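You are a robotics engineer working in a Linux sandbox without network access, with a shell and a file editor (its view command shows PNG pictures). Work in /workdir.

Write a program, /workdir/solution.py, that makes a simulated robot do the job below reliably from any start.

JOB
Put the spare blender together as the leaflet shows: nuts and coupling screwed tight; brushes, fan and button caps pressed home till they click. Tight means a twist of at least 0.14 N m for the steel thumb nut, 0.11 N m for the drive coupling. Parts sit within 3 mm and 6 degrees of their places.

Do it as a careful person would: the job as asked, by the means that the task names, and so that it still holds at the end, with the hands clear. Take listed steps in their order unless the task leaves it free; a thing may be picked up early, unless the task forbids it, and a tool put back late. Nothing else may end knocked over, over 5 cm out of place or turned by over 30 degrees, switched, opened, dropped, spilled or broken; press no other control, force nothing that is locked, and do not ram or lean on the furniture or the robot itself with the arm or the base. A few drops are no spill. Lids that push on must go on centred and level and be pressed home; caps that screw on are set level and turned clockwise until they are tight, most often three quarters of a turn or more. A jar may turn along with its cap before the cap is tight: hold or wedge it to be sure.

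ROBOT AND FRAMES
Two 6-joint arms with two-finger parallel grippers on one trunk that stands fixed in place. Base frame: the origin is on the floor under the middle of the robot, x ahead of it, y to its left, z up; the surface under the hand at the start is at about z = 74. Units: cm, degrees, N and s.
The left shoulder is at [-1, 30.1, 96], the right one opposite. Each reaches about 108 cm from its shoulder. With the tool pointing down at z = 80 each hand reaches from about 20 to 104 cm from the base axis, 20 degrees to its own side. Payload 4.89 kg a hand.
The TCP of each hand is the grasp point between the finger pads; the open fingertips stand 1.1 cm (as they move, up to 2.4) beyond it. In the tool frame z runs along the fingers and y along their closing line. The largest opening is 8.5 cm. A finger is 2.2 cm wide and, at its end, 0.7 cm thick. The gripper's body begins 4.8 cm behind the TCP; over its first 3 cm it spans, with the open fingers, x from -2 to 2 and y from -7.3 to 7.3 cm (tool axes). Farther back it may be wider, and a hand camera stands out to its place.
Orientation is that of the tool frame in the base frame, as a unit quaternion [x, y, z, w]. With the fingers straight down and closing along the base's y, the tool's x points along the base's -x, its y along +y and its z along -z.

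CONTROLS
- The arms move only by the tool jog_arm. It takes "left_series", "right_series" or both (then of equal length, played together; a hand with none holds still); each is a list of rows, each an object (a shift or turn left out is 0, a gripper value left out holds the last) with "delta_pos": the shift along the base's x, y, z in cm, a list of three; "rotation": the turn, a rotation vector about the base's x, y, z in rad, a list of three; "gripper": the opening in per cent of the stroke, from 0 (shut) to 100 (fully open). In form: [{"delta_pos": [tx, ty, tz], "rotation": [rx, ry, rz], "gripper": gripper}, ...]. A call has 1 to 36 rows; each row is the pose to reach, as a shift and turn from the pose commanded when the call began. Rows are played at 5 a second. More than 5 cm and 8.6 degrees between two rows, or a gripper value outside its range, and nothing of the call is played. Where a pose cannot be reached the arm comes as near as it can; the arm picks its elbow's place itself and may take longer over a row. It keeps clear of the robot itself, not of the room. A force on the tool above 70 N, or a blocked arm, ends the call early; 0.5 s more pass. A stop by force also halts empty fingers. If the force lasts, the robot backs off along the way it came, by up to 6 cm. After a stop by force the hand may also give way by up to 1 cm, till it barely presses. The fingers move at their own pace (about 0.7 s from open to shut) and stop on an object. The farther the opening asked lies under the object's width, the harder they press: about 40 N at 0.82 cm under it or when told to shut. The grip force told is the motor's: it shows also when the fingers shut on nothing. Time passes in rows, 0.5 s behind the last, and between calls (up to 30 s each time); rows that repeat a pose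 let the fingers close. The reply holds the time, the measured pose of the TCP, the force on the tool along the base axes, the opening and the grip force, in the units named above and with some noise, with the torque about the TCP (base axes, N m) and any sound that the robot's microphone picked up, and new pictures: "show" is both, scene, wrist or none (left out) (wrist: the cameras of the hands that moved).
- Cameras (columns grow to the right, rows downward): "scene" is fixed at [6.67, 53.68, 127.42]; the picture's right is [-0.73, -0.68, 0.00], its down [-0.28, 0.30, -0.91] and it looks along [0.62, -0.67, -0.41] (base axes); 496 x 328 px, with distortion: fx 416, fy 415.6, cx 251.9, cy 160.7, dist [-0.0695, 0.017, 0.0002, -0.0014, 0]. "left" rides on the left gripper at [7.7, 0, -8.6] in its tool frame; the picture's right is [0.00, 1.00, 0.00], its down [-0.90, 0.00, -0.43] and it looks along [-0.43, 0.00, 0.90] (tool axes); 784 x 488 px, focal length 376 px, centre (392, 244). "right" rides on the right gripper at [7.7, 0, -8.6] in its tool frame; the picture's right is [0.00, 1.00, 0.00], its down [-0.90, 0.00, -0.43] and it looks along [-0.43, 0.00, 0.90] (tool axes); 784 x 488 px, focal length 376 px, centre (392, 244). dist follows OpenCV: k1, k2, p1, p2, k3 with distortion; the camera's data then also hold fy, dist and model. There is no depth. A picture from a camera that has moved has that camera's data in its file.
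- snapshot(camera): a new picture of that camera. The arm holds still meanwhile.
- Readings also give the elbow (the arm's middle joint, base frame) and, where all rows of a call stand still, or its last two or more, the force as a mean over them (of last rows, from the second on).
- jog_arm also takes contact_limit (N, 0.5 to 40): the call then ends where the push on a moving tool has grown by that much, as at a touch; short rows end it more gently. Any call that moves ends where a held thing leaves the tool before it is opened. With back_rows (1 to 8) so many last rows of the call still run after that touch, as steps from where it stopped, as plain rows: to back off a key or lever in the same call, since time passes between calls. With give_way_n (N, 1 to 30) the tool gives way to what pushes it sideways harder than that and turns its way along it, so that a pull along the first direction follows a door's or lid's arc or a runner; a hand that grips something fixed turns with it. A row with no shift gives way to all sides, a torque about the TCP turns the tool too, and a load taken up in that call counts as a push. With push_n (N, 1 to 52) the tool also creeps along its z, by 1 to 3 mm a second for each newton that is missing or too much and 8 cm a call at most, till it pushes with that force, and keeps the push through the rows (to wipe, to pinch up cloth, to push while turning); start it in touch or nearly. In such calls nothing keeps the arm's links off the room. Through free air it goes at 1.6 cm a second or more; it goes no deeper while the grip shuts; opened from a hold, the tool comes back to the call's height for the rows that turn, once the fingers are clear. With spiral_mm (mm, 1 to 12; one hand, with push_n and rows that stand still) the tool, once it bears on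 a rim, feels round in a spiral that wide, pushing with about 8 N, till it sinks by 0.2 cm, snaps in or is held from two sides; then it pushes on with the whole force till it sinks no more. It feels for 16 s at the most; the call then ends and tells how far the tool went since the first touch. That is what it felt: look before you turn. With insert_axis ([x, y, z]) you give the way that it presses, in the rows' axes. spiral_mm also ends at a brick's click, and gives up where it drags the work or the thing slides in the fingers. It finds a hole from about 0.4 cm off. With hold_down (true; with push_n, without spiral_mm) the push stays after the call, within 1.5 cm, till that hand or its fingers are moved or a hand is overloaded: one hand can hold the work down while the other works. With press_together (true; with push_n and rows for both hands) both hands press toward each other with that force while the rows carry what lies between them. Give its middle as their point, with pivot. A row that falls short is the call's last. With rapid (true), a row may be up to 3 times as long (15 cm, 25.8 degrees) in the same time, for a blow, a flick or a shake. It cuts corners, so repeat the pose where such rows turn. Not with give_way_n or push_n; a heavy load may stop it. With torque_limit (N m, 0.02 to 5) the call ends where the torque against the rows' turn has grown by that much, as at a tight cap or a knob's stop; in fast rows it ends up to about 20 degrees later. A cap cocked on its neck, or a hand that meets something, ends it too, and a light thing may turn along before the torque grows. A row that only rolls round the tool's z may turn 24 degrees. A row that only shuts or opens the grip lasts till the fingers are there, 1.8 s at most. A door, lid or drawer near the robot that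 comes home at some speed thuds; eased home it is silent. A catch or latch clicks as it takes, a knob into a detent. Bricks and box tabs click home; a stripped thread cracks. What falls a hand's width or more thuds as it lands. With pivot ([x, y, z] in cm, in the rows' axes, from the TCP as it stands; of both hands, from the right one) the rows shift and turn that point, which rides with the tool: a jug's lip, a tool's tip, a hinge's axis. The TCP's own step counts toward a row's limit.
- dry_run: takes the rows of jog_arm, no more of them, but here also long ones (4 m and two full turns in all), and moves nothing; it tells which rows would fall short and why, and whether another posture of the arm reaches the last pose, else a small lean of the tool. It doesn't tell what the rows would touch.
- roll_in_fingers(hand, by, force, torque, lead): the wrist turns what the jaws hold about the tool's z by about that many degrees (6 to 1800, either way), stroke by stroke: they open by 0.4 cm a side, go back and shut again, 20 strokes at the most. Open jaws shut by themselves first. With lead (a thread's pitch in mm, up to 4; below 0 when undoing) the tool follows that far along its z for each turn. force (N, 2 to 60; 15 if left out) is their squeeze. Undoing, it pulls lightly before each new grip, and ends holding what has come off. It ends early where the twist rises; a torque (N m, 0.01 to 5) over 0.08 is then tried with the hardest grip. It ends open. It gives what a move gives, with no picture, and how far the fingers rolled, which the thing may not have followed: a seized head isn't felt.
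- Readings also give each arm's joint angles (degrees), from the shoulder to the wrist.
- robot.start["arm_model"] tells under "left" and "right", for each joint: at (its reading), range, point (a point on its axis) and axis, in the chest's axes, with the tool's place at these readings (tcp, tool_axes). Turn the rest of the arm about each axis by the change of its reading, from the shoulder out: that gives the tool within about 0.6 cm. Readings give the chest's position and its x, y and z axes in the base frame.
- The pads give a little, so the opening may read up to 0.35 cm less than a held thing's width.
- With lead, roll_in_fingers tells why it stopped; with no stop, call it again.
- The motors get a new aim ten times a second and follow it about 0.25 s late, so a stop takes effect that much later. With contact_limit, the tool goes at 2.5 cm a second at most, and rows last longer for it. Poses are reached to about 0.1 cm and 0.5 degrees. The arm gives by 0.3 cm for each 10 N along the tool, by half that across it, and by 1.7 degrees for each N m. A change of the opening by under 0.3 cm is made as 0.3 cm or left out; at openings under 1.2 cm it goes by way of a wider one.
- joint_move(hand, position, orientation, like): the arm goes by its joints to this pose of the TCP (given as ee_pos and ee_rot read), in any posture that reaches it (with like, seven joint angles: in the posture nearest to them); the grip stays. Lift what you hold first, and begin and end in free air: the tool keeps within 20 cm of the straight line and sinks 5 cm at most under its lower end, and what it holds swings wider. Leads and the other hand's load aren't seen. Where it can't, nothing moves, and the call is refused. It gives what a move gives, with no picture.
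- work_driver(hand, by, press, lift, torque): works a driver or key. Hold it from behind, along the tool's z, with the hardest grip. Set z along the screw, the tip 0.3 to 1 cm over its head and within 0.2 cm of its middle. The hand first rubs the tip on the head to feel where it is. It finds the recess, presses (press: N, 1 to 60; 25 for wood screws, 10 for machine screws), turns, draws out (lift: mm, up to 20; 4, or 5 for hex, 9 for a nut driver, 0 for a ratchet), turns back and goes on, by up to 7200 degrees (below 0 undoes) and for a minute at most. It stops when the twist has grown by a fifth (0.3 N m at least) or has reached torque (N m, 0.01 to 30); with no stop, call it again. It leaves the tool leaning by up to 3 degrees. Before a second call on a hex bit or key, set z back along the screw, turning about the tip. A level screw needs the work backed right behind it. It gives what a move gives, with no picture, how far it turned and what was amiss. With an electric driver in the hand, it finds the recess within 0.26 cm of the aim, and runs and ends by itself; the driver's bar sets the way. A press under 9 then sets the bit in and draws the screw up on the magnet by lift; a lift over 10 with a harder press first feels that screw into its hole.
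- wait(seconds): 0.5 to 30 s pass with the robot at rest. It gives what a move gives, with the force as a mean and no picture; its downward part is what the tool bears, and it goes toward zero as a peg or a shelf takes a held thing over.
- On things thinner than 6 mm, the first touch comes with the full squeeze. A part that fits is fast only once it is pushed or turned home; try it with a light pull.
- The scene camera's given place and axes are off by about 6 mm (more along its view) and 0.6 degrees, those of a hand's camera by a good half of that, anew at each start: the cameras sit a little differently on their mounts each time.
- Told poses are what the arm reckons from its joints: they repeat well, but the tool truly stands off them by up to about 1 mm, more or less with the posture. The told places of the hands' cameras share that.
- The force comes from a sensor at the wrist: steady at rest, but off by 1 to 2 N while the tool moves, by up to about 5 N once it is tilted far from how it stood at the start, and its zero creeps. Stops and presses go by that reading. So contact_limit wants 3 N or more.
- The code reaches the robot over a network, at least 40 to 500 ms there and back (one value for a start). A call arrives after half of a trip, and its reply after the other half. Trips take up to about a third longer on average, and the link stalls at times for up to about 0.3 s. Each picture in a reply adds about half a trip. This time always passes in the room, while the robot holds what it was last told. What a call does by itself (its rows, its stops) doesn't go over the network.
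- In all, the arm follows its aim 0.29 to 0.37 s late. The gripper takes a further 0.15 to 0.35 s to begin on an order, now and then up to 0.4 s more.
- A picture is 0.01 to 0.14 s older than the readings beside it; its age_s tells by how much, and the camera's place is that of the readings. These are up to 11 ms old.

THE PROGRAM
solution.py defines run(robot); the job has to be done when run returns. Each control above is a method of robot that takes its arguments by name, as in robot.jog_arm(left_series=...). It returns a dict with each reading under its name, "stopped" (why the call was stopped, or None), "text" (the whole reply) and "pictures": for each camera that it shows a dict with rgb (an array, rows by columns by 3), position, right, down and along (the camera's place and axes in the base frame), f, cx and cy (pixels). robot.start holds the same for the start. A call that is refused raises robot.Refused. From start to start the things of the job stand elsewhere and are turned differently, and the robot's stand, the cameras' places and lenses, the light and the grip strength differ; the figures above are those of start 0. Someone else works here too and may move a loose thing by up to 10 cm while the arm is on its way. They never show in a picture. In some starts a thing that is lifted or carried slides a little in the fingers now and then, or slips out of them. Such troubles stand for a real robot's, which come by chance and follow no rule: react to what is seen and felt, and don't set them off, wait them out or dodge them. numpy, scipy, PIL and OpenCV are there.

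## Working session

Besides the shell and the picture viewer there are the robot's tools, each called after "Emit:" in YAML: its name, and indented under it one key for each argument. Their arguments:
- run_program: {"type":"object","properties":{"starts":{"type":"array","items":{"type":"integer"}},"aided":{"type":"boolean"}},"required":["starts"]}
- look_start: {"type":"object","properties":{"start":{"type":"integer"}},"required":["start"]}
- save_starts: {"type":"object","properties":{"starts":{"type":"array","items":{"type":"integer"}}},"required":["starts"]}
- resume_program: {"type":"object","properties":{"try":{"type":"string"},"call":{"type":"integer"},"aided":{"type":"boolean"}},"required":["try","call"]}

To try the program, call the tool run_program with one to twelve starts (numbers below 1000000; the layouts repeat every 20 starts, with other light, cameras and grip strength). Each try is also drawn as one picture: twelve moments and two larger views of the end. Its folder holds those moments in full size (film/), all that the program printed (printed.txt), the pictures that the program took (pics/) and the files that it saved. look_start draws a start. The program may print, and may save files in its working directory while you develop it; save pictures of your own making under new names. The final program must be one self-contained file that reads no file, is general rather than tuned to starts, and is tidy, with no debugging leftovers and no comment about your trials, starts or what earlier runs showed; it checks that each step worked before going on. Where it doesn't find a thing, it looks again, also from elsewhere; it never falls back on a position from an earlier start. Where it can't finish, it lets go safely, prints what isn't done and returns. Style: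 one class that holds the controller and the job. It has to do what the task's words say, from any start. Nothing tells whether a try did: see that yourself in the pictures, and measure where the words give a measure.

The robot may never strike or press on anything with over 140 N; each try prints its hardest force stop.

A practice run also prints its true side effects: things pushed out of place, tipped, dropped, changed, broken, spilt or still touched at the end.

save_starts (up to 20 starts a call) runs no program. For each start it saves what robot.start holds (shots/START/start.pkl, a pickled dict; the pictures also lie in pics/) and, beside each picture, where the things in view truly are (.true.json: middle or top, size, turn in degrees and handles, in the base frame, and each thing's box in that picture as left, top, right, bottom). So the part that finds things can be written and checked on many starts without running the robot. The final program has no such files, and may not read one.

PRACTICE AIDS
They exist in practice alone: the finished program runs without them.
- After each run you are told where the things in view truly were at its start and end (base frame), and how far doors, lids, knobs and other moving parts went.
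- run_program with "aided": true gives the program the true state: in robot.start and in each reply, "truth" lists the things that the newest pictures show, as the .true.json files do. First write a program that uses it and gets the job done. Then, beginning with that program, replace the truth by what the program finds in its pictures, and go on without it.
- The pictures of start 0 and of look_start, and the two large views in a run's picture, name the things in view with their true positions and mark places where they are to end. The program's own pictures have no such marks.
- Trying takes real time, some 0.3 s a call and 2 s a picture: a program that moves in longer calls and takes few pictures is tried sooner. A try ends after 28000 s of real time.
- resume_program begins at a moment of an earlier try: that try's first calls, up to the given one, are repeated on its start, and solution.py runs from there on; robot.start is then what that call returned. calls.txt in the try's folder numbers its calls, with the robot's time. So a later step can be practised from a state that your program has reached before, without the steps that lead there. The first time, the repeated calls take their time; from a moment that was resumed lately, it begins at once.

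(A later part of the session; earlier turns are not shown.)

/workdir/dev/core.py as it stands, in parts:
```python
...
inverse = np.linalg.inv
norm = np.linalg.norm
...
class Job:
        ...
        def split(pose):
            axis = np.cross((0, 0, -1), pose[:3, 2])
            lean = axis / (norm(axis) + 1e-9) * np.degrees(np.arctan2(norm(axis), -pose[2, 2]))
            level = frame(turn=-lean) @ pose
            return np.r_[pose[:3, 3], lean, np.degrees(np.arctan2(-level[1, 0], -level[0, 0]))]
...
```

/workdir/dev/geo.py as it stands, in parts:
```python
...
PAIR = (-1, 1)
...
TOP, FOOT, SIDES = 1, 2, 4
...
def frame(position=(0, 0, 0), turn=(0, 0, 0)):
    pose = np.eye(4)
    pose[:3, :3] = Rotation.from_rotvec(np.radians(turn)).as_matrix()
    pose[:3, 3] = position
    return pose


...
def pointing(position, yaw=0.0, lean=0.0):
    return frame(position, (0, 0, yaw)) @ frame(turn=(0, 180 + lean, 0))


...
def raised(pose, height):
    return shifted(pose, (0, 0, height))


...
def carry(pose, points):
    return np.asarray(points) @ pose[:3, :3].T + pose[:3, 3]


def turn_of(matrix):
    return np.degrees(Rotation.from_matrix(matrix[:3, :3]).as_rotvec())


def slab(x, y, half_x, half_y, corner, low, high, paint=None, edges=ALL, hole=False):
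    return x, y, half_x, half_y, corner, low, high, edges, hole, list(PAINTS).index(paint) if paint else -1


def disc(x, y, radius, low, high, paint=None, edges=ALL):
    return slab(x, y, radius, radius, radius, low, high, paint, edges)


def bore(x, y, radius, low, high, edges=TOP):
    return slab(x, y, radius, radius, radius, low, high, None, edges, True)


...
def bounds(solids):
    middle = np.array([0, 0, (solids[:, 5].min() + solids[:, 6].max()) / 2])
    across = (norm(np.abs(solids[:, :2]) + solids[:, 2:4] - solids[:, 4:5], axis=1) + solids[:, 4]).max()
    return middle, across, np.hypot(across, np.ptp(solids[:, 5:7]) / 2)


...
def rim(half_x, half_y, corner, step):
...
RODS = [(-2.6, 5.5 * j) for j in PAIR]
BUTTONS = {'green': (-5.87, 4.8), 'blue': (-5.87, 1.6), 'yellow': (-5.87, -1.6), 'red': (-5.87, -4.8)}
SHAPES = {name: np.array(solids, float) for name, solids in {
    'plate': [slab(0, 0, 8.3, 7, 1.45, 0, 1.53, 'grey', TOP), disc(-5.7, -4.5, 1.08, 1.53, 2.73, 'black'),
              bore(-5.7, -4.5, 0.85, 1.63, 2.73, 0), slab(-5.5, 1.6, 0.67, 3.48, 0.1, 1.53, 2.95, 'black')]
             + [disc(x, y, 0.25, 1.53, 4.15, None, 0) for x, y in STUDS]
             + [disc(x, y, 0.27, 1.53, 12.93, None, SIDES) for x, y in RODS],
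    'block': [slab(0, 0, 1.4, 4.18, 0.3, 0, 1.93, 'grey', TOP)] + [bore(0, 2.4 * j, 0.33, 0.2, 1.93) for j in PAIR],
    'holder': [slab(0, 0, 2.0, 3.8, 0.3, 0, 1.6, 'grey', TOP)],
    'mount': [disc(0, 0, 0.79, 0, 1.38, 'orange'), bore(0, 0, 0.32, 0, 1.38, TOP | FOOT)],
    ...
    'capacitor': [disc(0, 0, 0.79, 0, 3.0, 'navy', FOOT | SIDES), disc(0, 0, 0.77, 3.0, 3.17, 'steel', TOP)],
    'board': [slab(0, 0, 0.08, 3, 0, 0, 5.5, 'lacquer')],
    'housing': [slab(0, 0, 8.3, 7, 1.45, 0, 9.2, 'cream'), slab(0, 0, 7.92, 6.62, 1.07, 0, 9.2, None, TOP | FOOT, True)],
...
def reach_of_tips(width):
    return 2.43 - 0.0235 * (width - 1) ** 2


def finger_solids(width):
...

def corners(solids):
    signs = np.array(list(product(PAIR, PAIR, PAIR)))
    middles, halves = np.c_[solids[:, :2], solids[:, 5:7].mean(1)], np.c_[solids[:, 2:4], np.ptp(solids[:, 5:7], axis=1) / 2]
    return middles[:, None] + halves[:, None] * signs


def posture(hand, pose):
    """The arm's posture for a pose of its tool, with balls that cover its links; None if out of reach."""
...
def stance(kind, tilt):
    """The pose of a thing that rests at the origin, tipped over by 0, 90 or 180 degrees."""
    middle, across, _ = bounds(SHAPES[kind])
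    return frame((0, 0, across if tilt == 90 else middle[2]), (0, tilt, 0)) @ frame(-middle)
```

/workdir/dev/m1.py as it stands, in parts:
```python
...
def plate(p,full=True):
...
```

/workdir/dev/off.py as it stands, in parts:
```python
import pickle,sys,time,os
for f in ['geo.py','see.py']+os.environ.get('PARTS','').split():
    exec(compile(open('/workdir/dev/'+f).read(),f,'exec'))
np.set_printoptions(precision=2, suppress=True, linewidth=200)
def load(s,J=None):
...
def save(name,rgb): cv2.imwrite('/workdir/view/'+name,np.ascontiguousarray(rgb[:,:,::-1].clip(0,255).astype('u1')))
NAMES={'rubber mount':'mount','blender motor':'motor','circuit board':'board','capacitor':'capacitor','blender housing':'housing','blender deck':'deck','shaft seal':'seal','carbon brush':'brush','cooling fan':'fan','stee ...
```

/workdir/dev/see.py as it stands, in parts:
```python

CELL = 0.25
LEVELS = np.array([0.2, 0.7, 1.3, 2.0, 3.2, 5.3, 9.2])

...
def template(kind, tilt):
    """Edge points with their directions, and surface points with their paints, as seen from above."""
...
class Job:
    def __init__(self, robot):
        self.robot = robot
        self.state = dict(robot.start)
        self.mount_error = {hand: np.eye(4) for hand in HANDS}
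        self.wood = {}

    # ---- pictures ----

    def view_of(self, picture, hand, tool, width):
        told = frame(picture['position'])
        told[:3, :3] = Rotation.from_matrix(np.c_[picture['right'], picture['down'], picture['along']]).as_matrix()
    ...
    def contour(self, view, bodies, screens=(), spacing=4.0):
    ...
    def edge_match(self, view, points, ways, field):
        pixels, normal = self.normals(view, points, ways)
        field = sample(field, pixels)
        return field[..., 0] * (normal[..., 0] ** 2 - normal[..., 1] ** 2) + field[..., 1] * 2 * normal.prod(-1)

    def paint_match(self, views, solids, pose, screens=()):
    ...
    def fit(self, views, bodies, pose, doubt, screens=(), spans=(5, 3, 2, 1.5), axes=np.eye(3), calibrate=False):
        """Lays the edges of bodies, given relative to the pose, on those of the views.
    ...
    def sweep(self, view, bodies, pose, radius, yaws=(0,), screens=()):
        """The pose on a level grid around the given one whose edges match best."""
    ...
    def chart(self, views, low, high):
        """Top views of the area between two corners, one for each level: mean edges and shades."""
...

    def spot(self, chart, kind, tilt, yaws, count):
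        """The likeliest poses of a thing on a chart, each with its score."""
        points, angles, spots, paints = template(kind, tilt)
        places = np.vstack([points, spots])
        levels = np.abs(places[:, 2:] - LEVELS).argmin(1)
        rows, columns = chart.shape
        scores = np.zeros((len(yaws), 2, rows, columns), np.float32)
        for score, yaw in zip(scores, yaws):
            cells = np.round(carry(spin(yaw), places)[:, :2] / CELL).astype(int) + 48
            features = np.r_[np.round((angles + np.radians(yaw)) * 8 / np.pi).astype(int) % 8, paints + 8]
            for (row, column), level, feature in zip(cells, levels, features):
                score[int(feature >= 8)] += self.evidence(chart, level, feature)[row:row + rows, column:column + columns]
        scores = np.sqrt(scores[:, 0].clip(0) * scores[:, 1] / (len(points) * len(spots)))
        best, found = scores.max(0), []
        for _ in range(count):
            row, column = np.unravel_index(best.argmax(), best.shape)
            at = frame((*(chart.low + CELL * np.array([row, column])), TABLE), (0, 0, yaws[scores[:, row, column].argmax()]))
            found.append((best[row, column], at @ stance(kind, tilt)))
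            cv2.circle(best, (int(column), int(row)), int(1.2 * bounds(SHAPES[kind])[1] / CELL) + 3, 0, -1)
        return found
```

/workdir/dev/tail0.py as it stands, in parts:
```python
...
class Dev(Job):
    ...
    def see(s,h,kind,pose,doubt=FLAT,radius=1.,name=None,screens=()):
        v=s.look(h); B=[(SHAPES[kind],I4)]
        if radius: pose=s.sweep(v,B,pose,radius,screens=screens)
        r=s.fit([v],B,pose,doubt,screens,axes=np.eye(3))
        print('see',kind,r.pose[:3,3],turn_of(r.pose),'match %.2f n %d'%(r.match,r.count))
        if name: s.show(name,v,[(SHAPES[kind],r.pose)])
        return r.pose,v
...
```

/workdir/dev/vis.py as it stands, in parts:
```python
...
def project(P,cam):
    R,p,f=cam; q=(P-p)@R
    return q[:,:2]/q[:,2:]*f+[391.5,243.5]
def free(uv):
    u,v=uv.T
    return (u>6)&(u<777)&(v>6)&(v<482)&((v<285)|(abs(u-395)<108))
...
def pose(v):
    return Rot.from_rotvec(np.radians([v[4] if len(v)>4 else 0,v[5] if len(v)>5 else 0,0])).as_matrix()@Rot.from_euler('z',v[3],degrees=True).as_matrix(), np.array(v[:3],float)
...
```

View /workdir/view/a.png

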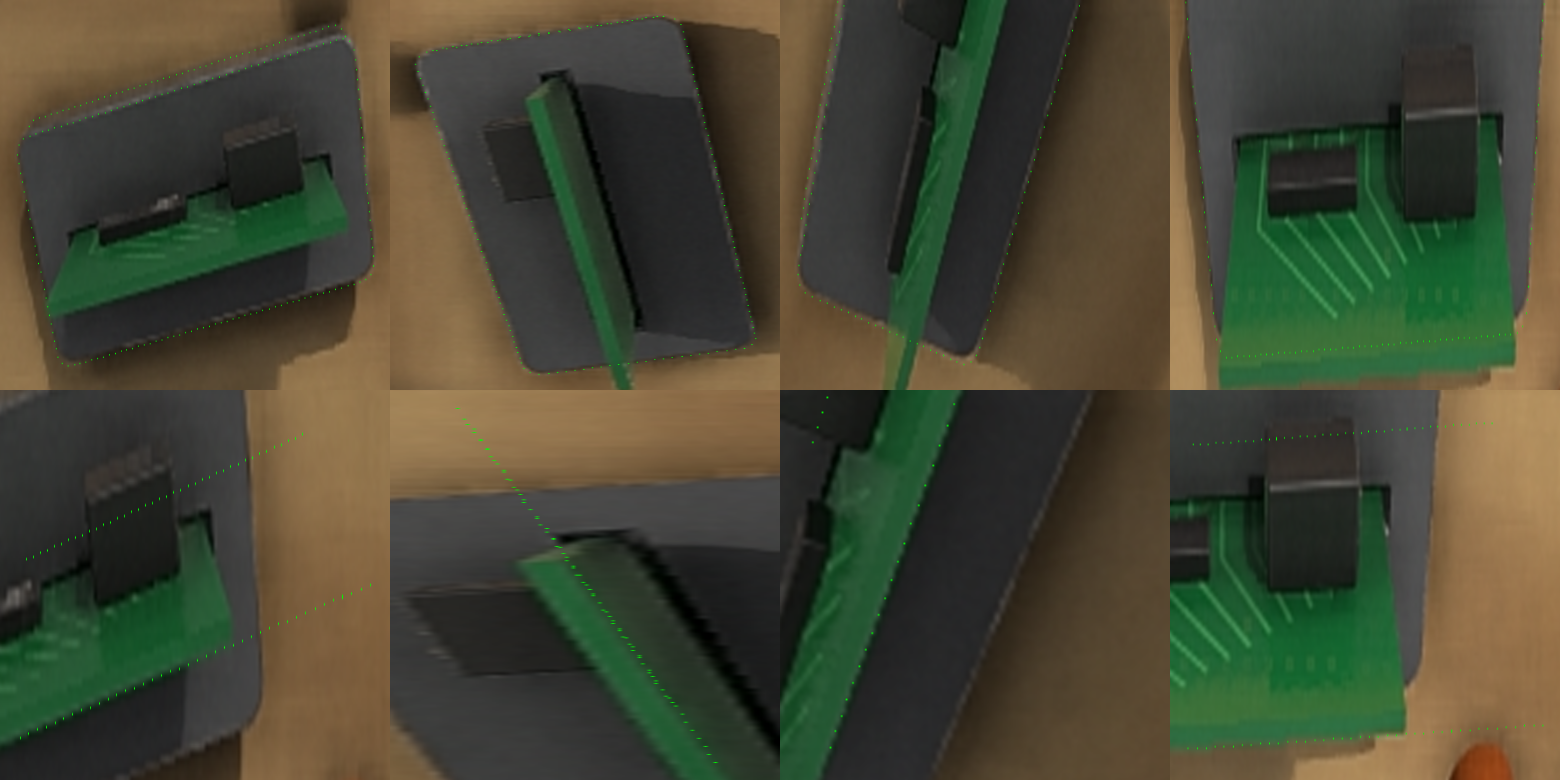

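```bash
cd /workdir && python3 - <<'EOF'
import re
s=open('dev/geo.py').read()
s=s.replace("slab(0, 0, 2.0, 3.8, 0.3, 0, 1.6, 'grey', TOP)","slab(0, 0, 2.0, 3.98, 0.4, 0, 1.5, 'grey', TOP)")
s=s.replace("'board': [slab(0, 0, 0.08, 3, 0, 0, 5.5, 'lacquer')],","'board': [slab(0, 0, 0.1, 3, 0, 0, 5.5, 'lacquer'), slab(-0.6, 1.55, 0.5, 0.7, 0, 1.9, 3.5, 'black'),\n              slab(-0.22, -1.2, 0.12, 1.0, 0, 1.9, 3.1, 'black')],")
open('dev/geo.py','w').write(s)
EOF
cat > dev/pfit.py <<'EOF'
from scipy.optimize import minimize
def pfit(j,views,model,par,free,blurs=(2,1),step=.1):
    par=dict(par); free=free.split()
    for b in blurs:
        F=[cv2.GaussianBlur(v.edges,(0,0),b) for v in views]
        def f(x):
            p=par|dict(zip(free,x)); B=model(p); m=[]
            for v,fl in zip(views,F):
                P,W=j.contour(v,B,spacing=3); m.append(j.edge_match(v,P,W,fl))
            return -np.hstack(m).mean()
        x0=np.array([par[k] for k in free],float); d=np.diag([step*(10 if k in('a','u','v') else 1)*b/2 for k in free])
        r=minimize(f,x0,method='Nelder-Mead',options=dict(initial_simplex=np.vstack([x0,x0+d]),maxfev=60*len(free),xatol=.004,fatol=1e-4,adaptive=True))
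        par|=dict(zip(free,r.x))
    print({k:round(float(par[k]),3) for k in free},round(r.fun,3)); return par
def overlay(j,v,B,centre,r,size=380):
    u=j.project(v,np.array(centre,float)); z=size/(2*r)
    im=cv2.resize(cv2.getRectSubPix(v.rgb,(2*r,2*r),tuple(u)),(size,size),interpolation=cv2.INTER_CUBIC)
    im=(255*(im.clip(0,255)/255)**.7)
    if B:
        for q in (j.project(v,j.contour(v,B)[0])-u)*z+size/2-.5: cv2.circle(im,(int(round(q[0])),int(round(q[1]))),1,(255,0,255),-1)
    return im
def tile(ims,cols):
    ims=ims+[0*ims[0]]*(-len(ims)%cols); return np.vstack([np.hstack(ims[i:i+cols]) for i in range(0,len(ims),cols)])
EOF
sed -n 47,58p dev/vis.py | cut -c1-250; head -8 dev/m1.py | cut -c1-200
```

```text
class View:
    def __init__(s,f,hand=None):
        d=pickle.load(open(f,'rb')); s.d=d; p=d['pic']; s.rgb=p['rgb']; s.name=f
        s.R0=Rot.from_matrix(np.c_[p['right'],p['down'],p['along']]).as_matrix(); s.p0=np.array(p['position'],float); s.f=p['f']
        s.hand=hand
        g=cv2.GaussianBlur(s.rgb.astype('f4'),(0,0),0.7); g=np.sqrt(g+5)
        s.img=g
    def cam(s,c):
        return s.R0@Rot.from_rotvec(np.radians(c[3:6])).as_matrix(), s.p0+s.R0@c[:3], s.f*(1+(c[6] if len(c)>6 else 0)/100)
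def project(P,cam):
    R,p,f=cam; q=(P-p)@R
    return q[:,:2]/q[:,2:]*f+[391.5,243.5]
import sys; sys.path.insert(0,'dev')
from vis import *
R='runs/005_start2/'
V=[View(R+f'right_b{k}.pkl','r') for k in range(10)]
def plate(p,full=True):
    S=[prism(0,0,p['A'],p['B'],p['cr'],-p['th'],0)]
    if full:
        S+=[cyl(p['sx']+i*p['sp'],j*p['sp'],p['sr'],0,p['sh']) for i in(-1,1) for j in(-1,1)]
```

```bash
cd /workdir && cat >> dev/off.py <<'EOF'
exec(open('/workdir/dev/pfit.py').read())
I4=np.eye(4)
def old(j,name):
    d=pickle.load(open(f'/workdir/runs/005_start2/{name}.pkl','rb')); p=d['pic']
    cam=frame(p['position']); cam[:3,:3]=np.c_[p['right'],p['down'],p['along']]
    m=frame((7.7,0,-8.6)); m[:3,:3]=np.c_[[0,1,0],[-.9,0,-.43],[-.43,0,.9]]
    return j.view_of(p,'right',cam@inverse(m),8.5)
EOF
cat > /tmp/b.py <<'EOF'
exec(open('/workdir/dev/off.py').read())
j=Job(Record(start={}))
V=[old(j,f'right_b{k}') for k in range(10)]
r=j.fit(V,[(SHAPES['plate'],I4)],frame((58.9,-17,74)),(1,1,.5,.05,.05,5),spans=(12,8,6,4,3,2,1.5),calibrate=True); print(r.pose[:3,3],r.match); plate=r.pose
Vb=[old(j,f'board{k}') for k in range(4)]
def board(p):
    S=np.array([slab(0,0,p['t'],3,0,0,p['h'],'lacquer'),slab(-p['t']-p['d']/2,p['y1'],p['d']/2,p['w1'],0,p['l1'],p['h1'],'black'),slab(-p['t']-p['e']/2,p['y2'],p['e']/2,p['w2'],0,p['l2'],p['h2'],'black')])
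    return [(S,frame((p['x'],p['y'],p['z']),(0,0,p['a']))@frame(turn=(0,p['v'],0)))]
p=dict(x=74.05,y=-9.6,z=74.25,a=11.75,v=-4,t=.1,h=5.5,d=1,y1=1.55,w1=.7,l1=1.9,h1=3.5,e=.24,y2=-1.2,w2=1,l2=1.9,h2=3.1)
p=pfit(j,Vb,board,p,'x y z v t',(3,1.5))
p=pfit(j,Vb,board,p,'y1 w1 l1 h1 d',(3,1.5))
p=pfit(j,Vb,board,p,'y2 w2 l2 h2 e',(3,1.5))
p=pfit(j,Vb,board,p,'x y z v t h',(1,))
ims=[overlay(j,v,board(p),(74,-9.6,77.5),110) for v in Vb]
B=[(SHAPES['plate'],plate)]
ims+=[overlay(j,V[k],B,carry(plate,c),r) for k,c,r in ((0,(-2.6,5.5,12),40),(4,(-2.6,-5.5,12),40),(6,(0,6.4,2),40),(7,(-5.7,-1,2),90))]
save('a.jpg',tile(ims,4))
EOF
time python3 /tmp/b.py
```

```text
[ 58.92 -16.98  73.99] 0.8422410849227755Traceback (most recent call last):
  File "/tmp/b.py", line 10, in <module>
    p=pfit(j,Vb,board,p,'x y z v t',(3,1.5))
  File "<string>", line 12, in pfit
    res = _minimize_neldermead(fun, x0, args, callback, bounds=bounds,
                               **options)
    fxr = func(xr)
    fx = function(np.copy(x), *(wrapper_args + args))
  File "<string>", line 9, in f
  File "see.py", line 61, in contour
  File "geo.py", line 134, in outline
  File "geo.py", line 122, in rim
    a = empty(shape, dtype, order, device=device)
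ValueError: negative dimensions are not allowed

real	0m1.375s
user	0m1.121s
sys	0m0.314s
```

View /workdir/view/a.jpg

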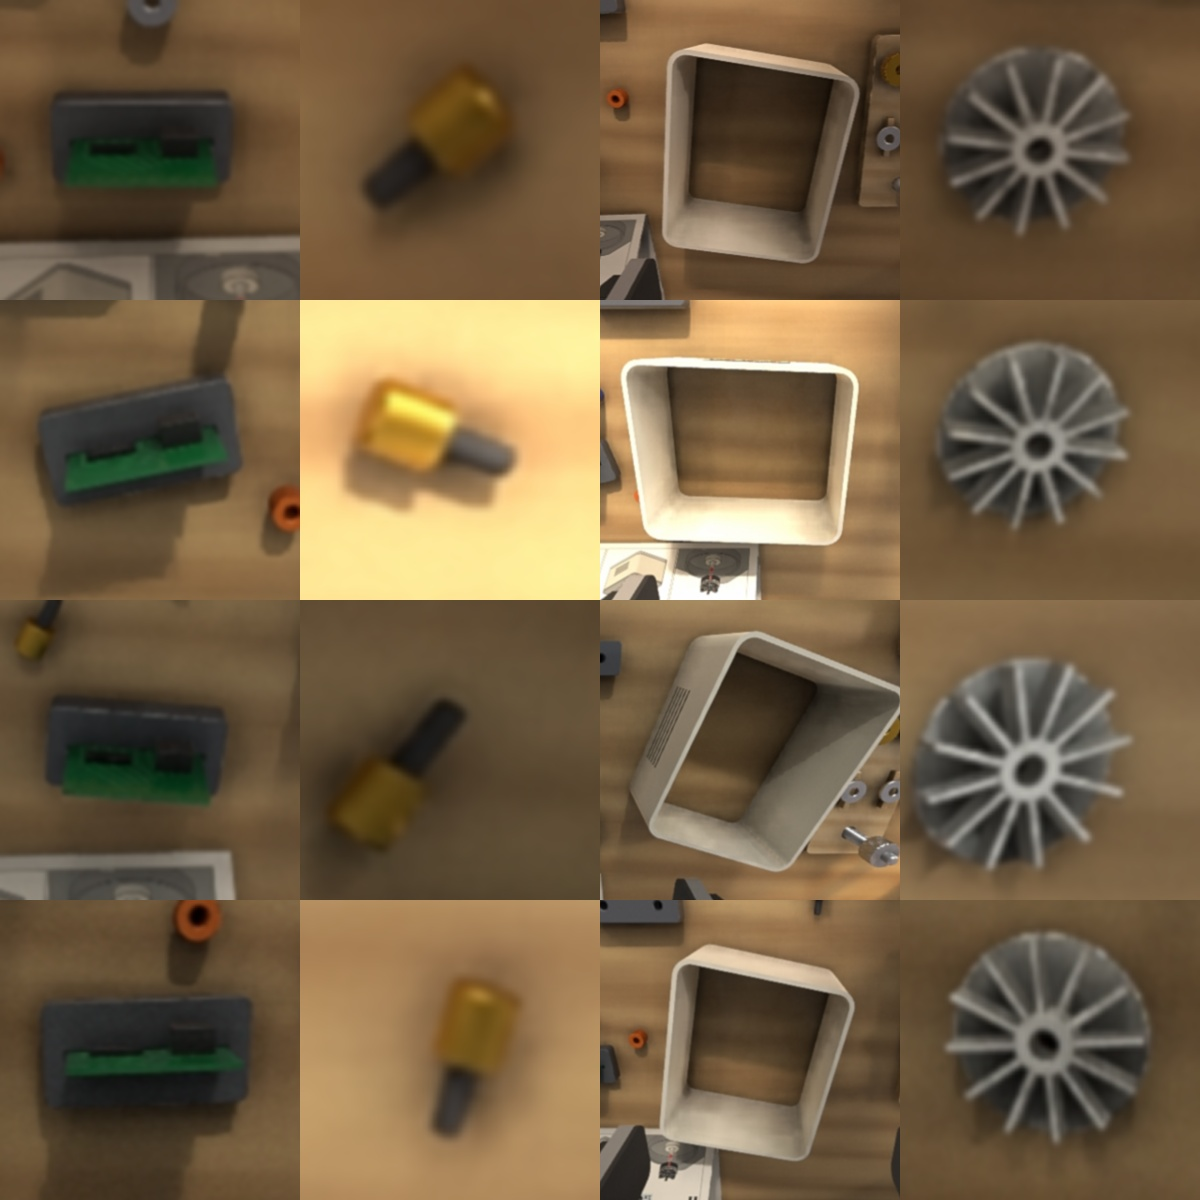

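```bash
cd /workdir && rm view/a.jpg; sed -i "s/^def board(p):/def board(p):\n    p={k:(abs(v) if k in('t','d','e','w1','w2') else v) for k,v in p.items()}/; s/'x y z v t',(3,1.5)/'x y z v',(3,1.5)/" /tmp/b.py && time python3 /tmp/b.py
```

```text
[ 58.92 -16.98  73.99] 0.8422410849227755
{'x': 74.029, 'y': -9.622, 'z': 74.163, 'v': -3.161} -0.52
{'y1': 1.578, 'w1': 0.792, 'l1': 2.006, 'h1': 3.168, 'd': 0.965} -0.552
{'y2': -1.22, 'w2': 0.866, 'l2': 2.677, 'h2': 2.653, 'e': -0.011} -0.606
{'x': 74.043, 'y': -9.619, 'z': 74.173, 'v': -3.491, 't': 0.103, 'h': 5.538} -0.665
real	0m20.126s
user	0m20.058s
sys	0m0.264s
```

View /workdir/view/a.jpg

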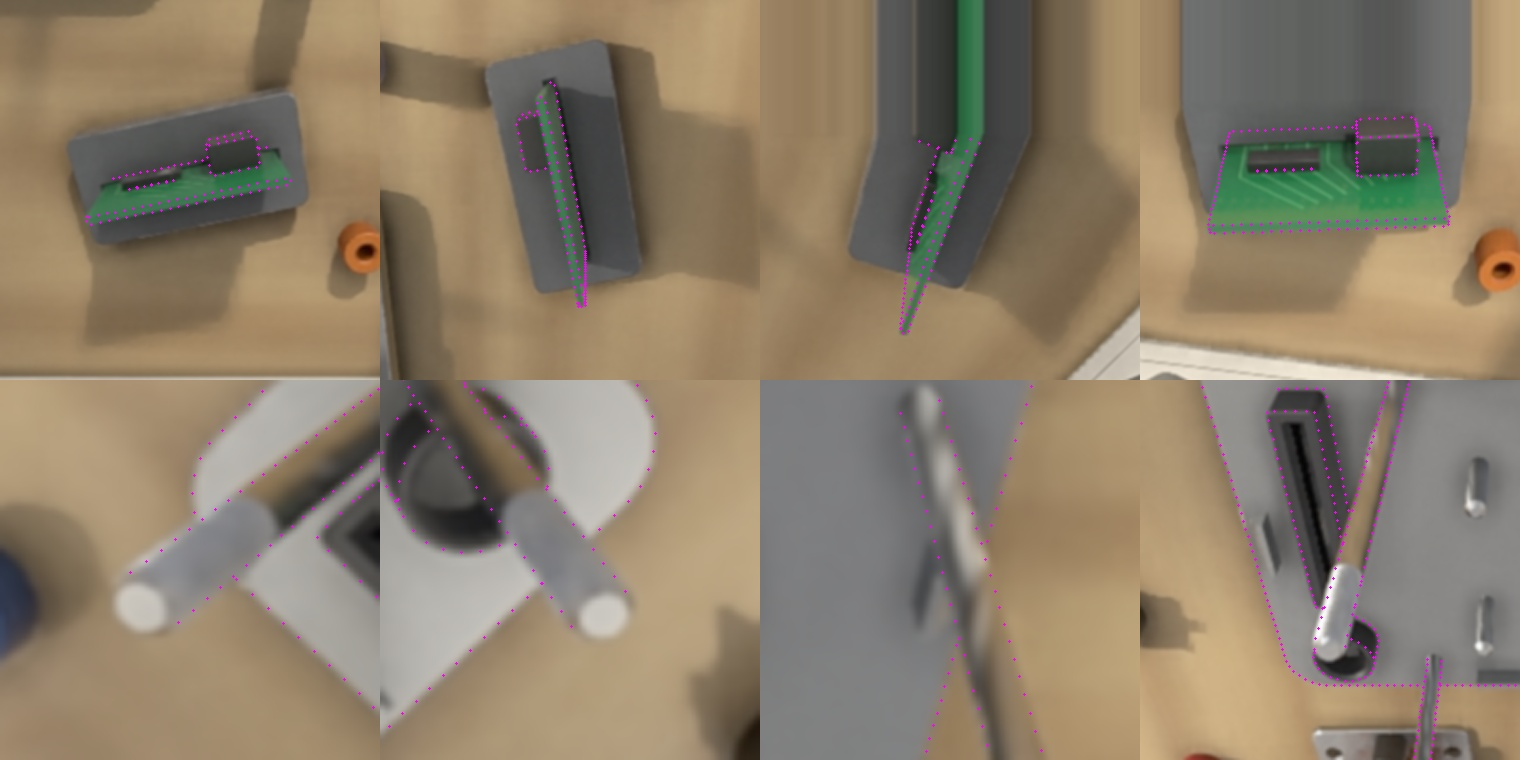

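```bash
cd /workdir && cat > /tmp/b.py <<'EOF'
exec(open('/workdir/dev/off.py').read())
j=Job(Record(start={}))
V=[old(j,f'right_b{k}') for k in range(10)]
r=j.fit(V,[(SHAPES['plate'],I4)],frame((58.9,-17,74)),(1,1,.5,.05,.05,5),spans=(12,8,6,4,3,2,1.5),calibrate=True); plate=r.pose
pfit(j,V,lambda p:[(np.array([disc(p['x'],k*p['y'],abs(p['r']),12.5,p['h'],None,TOP) for k in PAIR]),plate)],dict(x=-2.6,y=5.5,r=.21,h=13.0),'x y r h',(1.5,.8),.05)
pfit(j,V,lambda p:[(np.array([disc(p['x'],k*p['y'],abs(p['r']),11.3,12.8,None,SIDES) for k in PAIR]),plate)],dict(x=-2.6,y=5.5,r=.29),'x y r',(1.5,.8),.05)
pfit(j,V,lambda p:[(np.array([disc(p['x'],k*p['y'],abs(p['r']),2,10.8,None,SIDES) for k in PAIR]),plate)],dict(x=-2.6,y=5.5,r=.26),'x y r',(1.5,.8),.05)
pfit(j,V,lambda p:[(np.array([disc(p['x']+i*p['s'],k*p['s'],abs(p['r']),1.7,3.8,None,SIDES) for k in PAIR for i in PAIR]),plate)],dict(x=2.2,s=2.7,r=.25),'x s r',(1.5,.8),.05)
pfit(j,V,lambda p:[(np.array([disc(p['x'],p['y'],abs(p['r']),1.53,p['h'])]),plate)],dict(x=-5.7,y=-4.5,r=1.08,h=2.73),'x y r h',(1.5,.8),.05)
pfit(j,V,lambda p:[(np.array([slab(p['x'],p['y'],p['A'],p['B'],.1,1.53,p['h'])]),plate)],dict(x=-5.5,y=1.6,A=.67,B=3.48,h=2.95),'x y A B h',(1.5,.8),.05)
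EOF
python3 /tmp/b.py
```

```text
{'x': -2.595, 'y': 5.507, 'r': 0.187, 'h': 13.005} -0.444
{'x': -2.61, 'y': 5.506, 'r': 0.301} -0.749
{'x': -2.606, 'y': 5.503, 'r': 0.261} -0.754
{'x': 2.197, 's': 2.659, 'r': 0.249} -0.457
{'x': -5.686, 'y': -4.517, 'r': 1.07, 'h': 2.763} -0.767
{'x': -5.501, 'y': 1.599, 'A': 0.667, 'B': 3.466, 'h': 2.966} -0.709
```

```bash
cd /workdir && python3 - <<'EOF'
s=open('dev/geo.py').read()
s=s.replace("""slab(-0.6, 1.55, 0.5, 0.7, 0, 1.9, 3.5, 'black'),
              slab(-0.22, -1.2, 0.12, 1.0, 0, 1.9, 3.1, 'black')],""","""slab(-0.6, 1.58, 0.5, 0.8, 0, 2.0, 3.2, 'black'),
              slab(-0.2, -1.22, 0.1, 0.87, 0, 2.2, 2.9, 'black', 0)],""")
s=s.replace("""+ [disc(x, y, 0.27, 1.53, 12.93, None, SIDES) for x, y in RODS],""","""+ [disc(x, y, 0.26, 1.53, 11.1, None, SIDES) for x, y in RODS]
             + [disc(x, y, 0.3, 11.1, 12.88, None, SIDES) for x, y in RODS]
             + [disc(x, y, 0.19, 12.8, 13.0, None, TOP) for x, y in RODS],""")
s=s.replace("""disc(-5.7, -4.5, 1.08, 1.53, 2.73, 'black'),
              bore(-5.7, -4.5, 0.85, 1.63, 2.73, 0), slab(-5.5, 1.6, 0.67, 3.48, 0.1, 1.53, 2.95, 'black')]""","""disc(-5.7, -4.5, 1.07, 1.53, 2.75, 'black'),
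              bore(-5.7, -4.5, 0.85, 1.63, 2.75, 0), slab(-5.5, 1.6, 0.67, 3.47, 0.1, 1.53, 2.96, 'black')]""")
s=s.replace('''def corners(solids):''','''def hand_solids(width):
    return np.vstack([finger_solids(width), slab(0, 0, 2, 4.5, 0, -8, -4.8), slab(0, 0, 3.1, 4.3, 1, -10, -7.8),
                      disc(0, 0, 4, -20, -10), slab(-4.3, 0, 1.3, 1.8, 0, -12, -8.2), slab(6.6, 0, 3.5, 1.6, 0, -12, -8.1)])


@lru_cache(None)
def skin(kind):
    points = []
    for x, y, half_x, half_y, corner, low, high, *_ in SHAPES[kind]:
        at = rim(half_x, half_y, corner, 0.3 + 0.025 * half_x)[0] + complex(x, y)
        points += [np.c_[at.real, at.imag, np.full(len(at), z)] for z in np.linspace(high, low, int(high - low) + 2)]
    return np.vstack(points)


def corners(solids):''')
s+='''

def pinch(point, yaw, lean, width):
    """The tool pose that brings the lowest corners of pads, this far apart, down to the point."""
    aside = np.clip(lean / 45, -1, 1) * 1.1
    pose = pointing(point, yaw, lean) @ frame((aside, 0, -reach_of_tips(width)))
    return raised(pose, (1.1 - abs(aside)) * np.sin(np.radians(abs(lean))))


def between(start, goal, step, detour=0):
    """Tool poses on the way from one to the other, with lean and yaw changing evenly."""
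    def split(pose):
        axis = np.cross((0, 0, -1), pose[:3, 2])
        lean = axis / (norm(axis) + 1e-9) * np.degrees(np.arctan2(norm(axis), -pose[2, 2]))
        level = frame(turn=-lean) @ pose
        return np.r_[pose[:3, 3], lean, np.degrees(np.arctan2(-level[1, 0], -level[0, 0]))]
    a, b = split(start), split(goal)
    b[6] = a[6] + (b[6] - a[6] + 180) % 360 - 180 + 360 * detour
    count = int(max(norm(b[:3] - a[:3]) / step, (norm(b[3:6] - a[3:6]) + abs(b[6] - a[6])) / 8)) + 1
    return [frame(c[:3], c[3:6]) @ pointing((0, 0, 0), c[6]) for c in np.linspace(a, b, count + 1)[1:]]


def route(hand, start, goal, step=4.0):
    """The way between two tool poses on which the wrist stays within half a turn of its middle."""
    for detour in (0, 1, -1):
        path = between(start, goal, step, detour)
        rolls = [arm.roll for arm in (posture(hand, pose) for pose in [start] + path) if arm]
        if np.abs(np.diff(rolls)).max(initial=0) < 90:
            return path
    return between(start, goal, step)
'''
open('dev/geo.py','w').write(s)
s=open('dev/see.py').read()
s=s.replace("""        self.wood = {}
""","""        self.wood = {}
        self.things = []
        self.plate = None
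        self.load = None
        self.wall = self.leaflet = self.border = None
""")
s=s.replace("""    def spot(self, chart, kind, tilt, yaws, count):
        \"\"\"The likeliest poses of a thing on a chart, each with its score.\"\"\"
        points, angles, spots, paints = template(kind, tilt)
""","""    def spot(self, chart, kind, tilt, count, allowed=True):
        \"\"\"The likeliest poses of a thing on a chart, each with its score.\"\"\"
        points, angles, spots, paints = template(kind, tilt)
        period = 360 if tilt == 90 else KINDS[kind].period
        yaws = np.arange(0, period, min(15, 45 / bounds(SHAPES[kind])[1] + 0.4)) if period else [0]
""")
s=s.replace("best, found = scores.max(0), []","best, found = (scores.max(0) * allowed).astype(np.float32), []")
s=s.replace('''CELL = 0.25
''','''def part(count=1, period=0, width=0.0, low=0.0, holds=((0, 0, None),), squeeze=1.0, tips=False):
    """Number, the turn after which it looks the same (0: any), and where and how hard the fingers take it."""
    return Record(count=count, period=period, width=width, low=low, holds=holds, squeeze=squeeze, tips=tips)


KINDS = {
    'deck': part(1, 360, 0.55, 0.8, [(2.2 + 4.15 * np.cos(np.radians(a)), 4.15 * np.sin(np.radians(a)), a + 90)
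                                     for a in range(105, 256, 15)]),
    'plate': part(1, 360),
    'housing': part(1, 180, 0.38, 6.7, [(8.11 * j, y, 90) for j in PAIR for y in (-3, 0, 3)]
                    + [(x, 6.81 * j, 0) for j in PAIR for x in (-4, -2, 0, 2, 4)]),
    'motor': part(1, 180, 5.1, 3.9, [(0, 0, yaw) for yaw in range(30, 151, 15)]),
    'block': part(1, 180),
    'holder': part(1, 180),
    'board': part(1, 360, 0.2, 3.6, [(0, 0, 90)]),
    'fan': part(width=5.4, low=0.15),
    'coupling': part(width=2.98, low=0.25, tips=True),
    'seal': part(width=2.6, low=0.15, squeeze=0.4, tips=True),
    **{colour: part(width=2.04, low=0.25, tips=True) for colour in BUTTONS},
    'mount': part(4, width=1.58, low=0.4, squeeze=0.5, tips=True),
    'nut': part(2, width=2.08, low=0.6, tips=True),
    'capacitor': part(width=1.58, low=1.7, squeeze=0.6, tips=True),
    'brush': part(2, width=1.38, low=1.75, tips=True),
}
CELL = 0.25
''')
open('dev/see.py','w').write(s)
EOF
cat > dev/find.py <<'EOF'

    # ---- finding things ----

    def bodies(self, without=None):
        return [(SHAPES[thing.kind], thing.pose) for thing in self.things if thing is not without and not thing.lost]

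    def examine(self, views, kind, pose, radius, screens=()):
        """Fits a thing that rests near the pose to the views, of which the first counts most."""
        solids = SHAPES[kind]
        lying = abs(pose[2, 2]) < 0.5
        turn = min(8, 40 / bounds(solids)[1]) if lying or KINDS[kind].period else 0.01
        middle = frame(carry(pose, bounds(solids)[0]))
        body = [(solids, inverse(middle) @ pose)]
        middle = self.sweep(views[0], body, middle, radius, (0, -turn / 2, turn / 2) if turn > 1 else (0,), screens)
        found = self.fit(views, body, middle, (0.5, 0.5, 0.03, 0.1, 0.1, turn), screens)
        found.pose = found.pose @ body[0][1]
        found.paint = self.paint_match(views, solids, found.pose, screens)
        return found

    def best_views(self, views, kind, pose, screens, count=2):
        shown = [len(self.contour(view, [(SHAPES[kind], pose)], screens)[0]) * (1.0 if view.hand == 'right' else 0.7)
                 for view in views]
        order = np.argsort(shown)[::-1]
        return [views[i] for i in order if views[i].hand == views[order[0]].hand][:count]

    def vacant(self, chart, margin, without=None):
        """Which cells of the chart lie on the table and beside all known things."""
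        x, y = chart.low[:, None, None] + CELL * np.indices(chart.shape)
        free = (y > self.wall) & ((x < self.leaflet) | (np.abs(y - self.plate.pose[1, 3]) > 22))
        for thing in self.things:
            if thing is not without and not thing.lost:
                cells = (carry(thing.pose, skin(thing.kind))[:, :2] - chart.low) / CELL
                taken = cv2.fillConvexPoly(np.zeros(chart.shape, np.uint8), cv2.convexHull(np.round(cells[:, ::-1]).astype(np.int32)), 1)
                free &= cv2.distanceTransform(1 - taken, cv2.DIST_L2, 3) > margin / CELL
        return free

    def seek(self, views, chart, kind, tilts, count):
        """Things of a kind that the views show at vacant places of the chart, the surest first."""
        allowed = self.vacant(chart, 0.6 * SHAPES[kind][:, 2:4].max(0).min()) if self.plate else True
        found = []
        for tilt in tilts:
            for score, pose in self.spot(chart, kind, tilt, count + 2, allowed):
                if score > 0.15:
                    seen = self.examine(self.best_views(views, kind, pose, self.bodies()), kind, pose, 0.7, self.bodies())
                    seen.score = score * seen.match
                    seen.raw = score
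                    found.append(seen)
        return sorted(found, key=lambda seen: -seen.score)

    def add(self, kind, pose):
        self.things.append(Record(kind=kind, pose=pose, lost=False, seated=False))
        return self.things[-1]

    def gauge_wood(self, views):
        for hand in {view.hand for view in views}:
            shades = np.vstack([view.shade[::4, ::4][view.clear[::4, ::4] > 0] for view in views if view.hand == hand])
            self.wood[hand] = np.median(shades[(shades[:, 1] > 0.08) & (shades[:, 2] > 0.2)], axis=0)

    def find_bounds(self, chart):
        """Where the bare table ends at the wall on the right, and at the foot of the leaflet behind the plate."""
        bare = cv2.morphologyEx((chart.bare > 0.3).astype(np.uint8), cv2.MORPH_OPEN, np.ones((5, 5), np.uint8))
        row, column = np.round((self.plate.pose[:2, 3] - chart.low) / CELL).astype(int)
        reach = int(14 / CELL)
        across = bare[row - reach:row + reach].mean(0) > 0.15
        self.wall = chart.low[1] + CELL * across.argmax() - 0.5
        ahead = bare[row + reach:, column - reach:column + reach].mean(1) > 0.15
        self.leaflet = chart.low[0] + CELL * (row + reach + np.r_[ahead, False].argmin())
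EOF
cat > /tmp/a.py <<'EOF'
import os; os.environ['PARTS']=''
src=open('/workdir/dev/off.py').read()
exec(src)
for s in map(int,sys.argv[1:]):
    j,vs,tr=load(s); t0=time.time()
    ch=j.chart(vs,(28,-75),(112,40))
    f=j.seek(vs,ch,'deck',[0],0); j.add('deck',f[0].pose)
    f=[x for x in j.seek(vs,ch,'plate',[0],1) if norm(x.pose[:2,3]-j.things[0].pose[:2,3])>10]; j.plate=j.add('plate',f[0].pose); j.find_bounds(ch)
    print('\nS',s,'plate',j.plate.pose[:2,3],turn_of(j.plate.pose)[2].round(1),'wall %.1f leaflet %.1f'%(j.wall-j.plate.pose[1,3],j.leaflet-j.plate.pose[0,3]),end=' ')
    for k,K in KINDS.items():
        if k in('deck','plate','board'): continue
        f=j.seek(vs,ch,k,[90 if k=='brush' else 0],K.count)
        T=np.array([t['centre'][:2] for t in tr if NAMES.get(t['name'])==('board' if k=='holder' else k)]).reshape(-1,2)
        for i,x in enumerate(f[:K.count+1]):
            c=carry(x.pose,bounds(SHAPES[k])[0])[:2]; e=norm(T-c,axis=1).min(initial=99)
            if i<K.count: j.add(k,x.pose)
            bad=(i<K.count and ((len(T) and e>1.5) or x.match<.45 or x.paint<.3)) or (i==K.count and x.score>.6*f[i-1].score)
            if bad: print('|',k,'IN' if i<K.count else 'out','%.2f %.2f %.2f'%(x.raw,x.match,x.paint),'ok' if e<1.5 else '(%d,%d)'%tuple(c-j.plate.pose[:2,3]),end=' ')
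        if len(f)<K.count: print('| MISSING',k,end=' ')
    print('t%d'%(time.time()-t0),end='')
    pickle.dump((j.things,j.wall,j.leaflet),open(f'/workdir/data/th_{s}.pkl','wb'))
EOF
python3 - <<'EOF'
s=open('/workdir/dev/off.py').read()
s=s.replace("""for f in ['geo.py','see.py']+os.environ.get('PARTS','').split():
    exec(compile(open('/workdir/dev/'+f).read(),f,'exec'))""","""open('/tmp/all_%d.py'%os.getpid(),'w').write(''.join(open('/workdir/dev/'+f).read() for f in open('/workdir/dev/ORDER').read().split()))
exec(compile(open('/tmp/all_%d.py'%os.getpid()).read(),'/tmp/all_%d.py'%os.getpid(),'exec'))""")
open('/workdir/dev/off.py','w').write(s)
EOF
echo "geo.py see.py find.py" > dev/ORDER; export OMP_NUM_THREADS=1; (python3 /tmp/a.py 0 1 2 3 4 5 6 7 8 9 > /tmp/o1 2>&1 & python3 /tmp/a.py 10 11 12 13 14 15 16 17 18 19 > /tmp/o2 2>&1; wait); cat /tmp/o1 /tmp/o2
```

```text
S 0 plate [ 73.9  -22.35] 0.1 wall -41.2 leaflet 22.8 | nut IN 0.56 0.47 0.54 (12,49) | nut out 0.48 0.44 0.53 ok | brush IN 0.29 0.43 0.48 ok | brush IN 0.32 0.36 0.59 ok t9
S 1 plate [ 64.15 -17.03] 0.2 wall -41.0 leaflet 24.3 t9
S 2 plate [ 58.77 -17.42] -0.1 wall -41.1 leaflet 24.5 | brush IN 0.37 0.35 0.45 ok t9
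S 3 plate [ 64.08 -16.86] 0.1 wall -41.4 leaflet 24.7 | nut out 0.58 0.42 0.59 (11,45) t9
S 4 plate [ 58.85 -22.2 ] 0.4 wall -41.3 leaflet 25.2 | brush IN 0.39 0.39 0.57 ok t9
S 5 plate [ 58.76 -22.3 ] -0.2 wall -41.7 leaflet 24.5 | holder IN 0.41 0.36 0.46 (38,60) | holder out 0.43 0.26 0.14 (44,44) | fan IN 0.29 0.13 0.62 (46,-38) | nut out 0.55 0.42 0.47 (12,50) | brush IN 0.43 0.30 0.21 ok t8
S 6 plate [ 59.01 -21.88] 0.0 wall -41.1 leaflet 23.5 t8
S 7 plate [ 64.05 -17.16] 0.0 wall -41.6 leaflet 24.4 | nut out 0.59 0.47 0.56 (11,45) t9
S 8 plate [ 69.03 -22.09] -0.2 wall -41.2 leaflet 24.0 | fan IN 0.32 0.44 0.37 ok | brush IN 0.43 0.42 0.60 ok t9
S 9 plate [ 74.5  -27.57] 0.4 wall -41.2 leaflet 24.2 | holder out 0.40 0.41 0.37 (-39,-14) | fan IN 0.24 0.45 0.25 ok | brush IN 0.34 0.39 0.56 ok t9
S 10 plate [ 64.36 -17.23] 0.4 wall -41.0 leaflet 24.6 t9
S 11 plate [ 59.32 -22.45] -0.1 wall -41.0 leaflet 23.4 | fan IN 0.30 0.43 0.29 ok | nut IN 0.55 0.51 0.45 (12,45) | nut out 0.47 0.58 0.61 ok | brush IN 0.41 0.45 0.59 ok | brush IN 0.36 0.39 0.59 ok t9
S 12 plate [ 63.74 -16.96] 0.0 wall -41.0 leaflet 24.8 t9
S 13 plate [ 69.05 -17.57] -0.3 wall -40.4 leaflet 23.7 | fan IN 0.24 0.39 0.35 ok | seal IN 0.58 0.35 0.35 ok | mount IN 0.56 0.42 0.55 ok | nut IN 0.55 0.52 0.46 (12,45) | nut out 0.46 0.46 0.56 ok | brush IN 0.32 0.34 0.36 ok | brush IN 0.33 0.24 0.49 ok | brush out 0.25 0.30 0.18 (42,-22) t9
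S 14 plate [ 59.3  -22.18] 0.3 wall -40.8 leaflet 23.4 | fan IN 0.27 0.51 0.26 ok | nut out 0.46 0.45 0.26 (12,49) | brush IN 0.45 0.41 0.47 ok t9
S 15 plate [ 63.94 -16.86] 0.0 wall -41.1 leaflet 24.6 | fan IN 0.32 0.46 0.21 ok t8
S 16 plate [ 63.35 -16.9 ] -1.0 wall -41.6 leaflet 25.1 | fan IN 0.26 0.35 0.32 ok | nut out 0.58 0.44 0.53 (12,48) | brush IN 0.34 0.34 0.55 ok | brush IN 0.33 0.28 0.58 ok t9
S 17 plate [ 73.74 -17.  ] -0.6 wall -41.8 leaflet 24.3 | fan IN 0.31 0.31 0.40 ok | nut out 0.56 0.48 0.30 (12,46) | brush IN 0.37 0.26 0.40 ok t9
S 18 plate [ 64.05 -17.11] 0.2 wall -41.4 leaflet 23.9 t9
S 19 plate [ 63.82 -16.97] -0.0 wall -41.3 leaflet 24.2 | brush IN 0.44 0.40 0.48 ok t9
```

```bash
cd /workdir && cat > /tmp/b.py <<'EOF'
exec(open('/workdir/dev/off.py').read())
j=Job(Record(start={}))
V=[old(j,f'right_b{k}') for k in range(10)]
r=j.fit(V,[(SHAPES['plate'],I4)],frame((58.9,-17,74)),(1,1,.5,.05,.05,5),spans=(12,8,6,4,3,2,1.5),calibrate=True); plate=r.pose
j.gauge_wood(V)
ims=[]
Vb=[old(j,f'brush{k}') for k in range(4)]
def brush(p):
    S=np.array([disc(0,0,p['pr'],p['p0'],p['c0'],'black',FOOT|SIDES),disc(0,0,p['r'],p['c0'],2.88,'brass')])
    return [(S,frame((p['x'],p['y'],p['z']),(0,0,p['a']))@frame(turn=(0,p['v'],0))@frame((0,0,-1.49)))]
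p=dict(x=50.8,y=1.6,z=74.7,a=-21,v=90,pr=.31,p0=.1,c0=1.6,r=.69)
for a in(-21,69,159,249):
    x=j.examine(Vb,'brush',frame((50.8,1.6,74),(0,0,a))@stance('brush',90),.5); print(a,x.match,x.paint)
    if x.match>.5: p['a']=a
p=pfit(j,Vb,brush,p,'x y z a v',(2,1)); p=pfit(j,Vb,brush,p,'x y z v pr p0 c0 r',(1,))
ims+=[overlay(j,v,brush(p),(50.8,1.6,74.7),50,300) for v in Vb]
Vf=[old(j,f'fan{k}') for k in range(4)]
x=j.examine(Vf,'fan',frame((76,-23.8,74)),.5); print(x.match,x.paint,x.pose[:3,3])
ims+=[overlay(j,v,[(SHAPES['fan'],x.pose)],(76,-23.8,74.7),80,300) for v in Vf]
Vc=[old(j,f'coup{k}') for k in range(4)]
x=j.examine(Vc,'coupling',frame((43.7,-21.5,74)),.5); print(x.match,x.paint,x.pose[:3,3])
ims+=[overlay(j,v,[(SHAPES['coupling'],x.pose)],(43.7,-21.5,74.7),50,300) for v in Vc]
save('a.jpg',tile(ims,4))
EOF
python3 /tmp/b.py
```

```text
-21 -0.03961991855793872 0.11852809
69 0.2588607141897372 0.05898708
159 0.06376766839314041 0.05648949
249 0.6423148846557942 0.5344037
{'x': 50.752, 'y': 1.61, 'z': 74.663, 'a': 249.067, 'v': 90.637} -0.563
{'x': 50.732, 'y': 1.546, 'z': 74.652, 'v': 90.797, 'pr': 0.308, 'p0': 0.075, 'c0': 1.502, 'r': 0.668} -0.63
0.4589070250445094 0.4225615 [ 75.92 -23.78  74.  ]
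0.7550796696723097 0.68385994 [ 43.66 -21.55  73.99]
```

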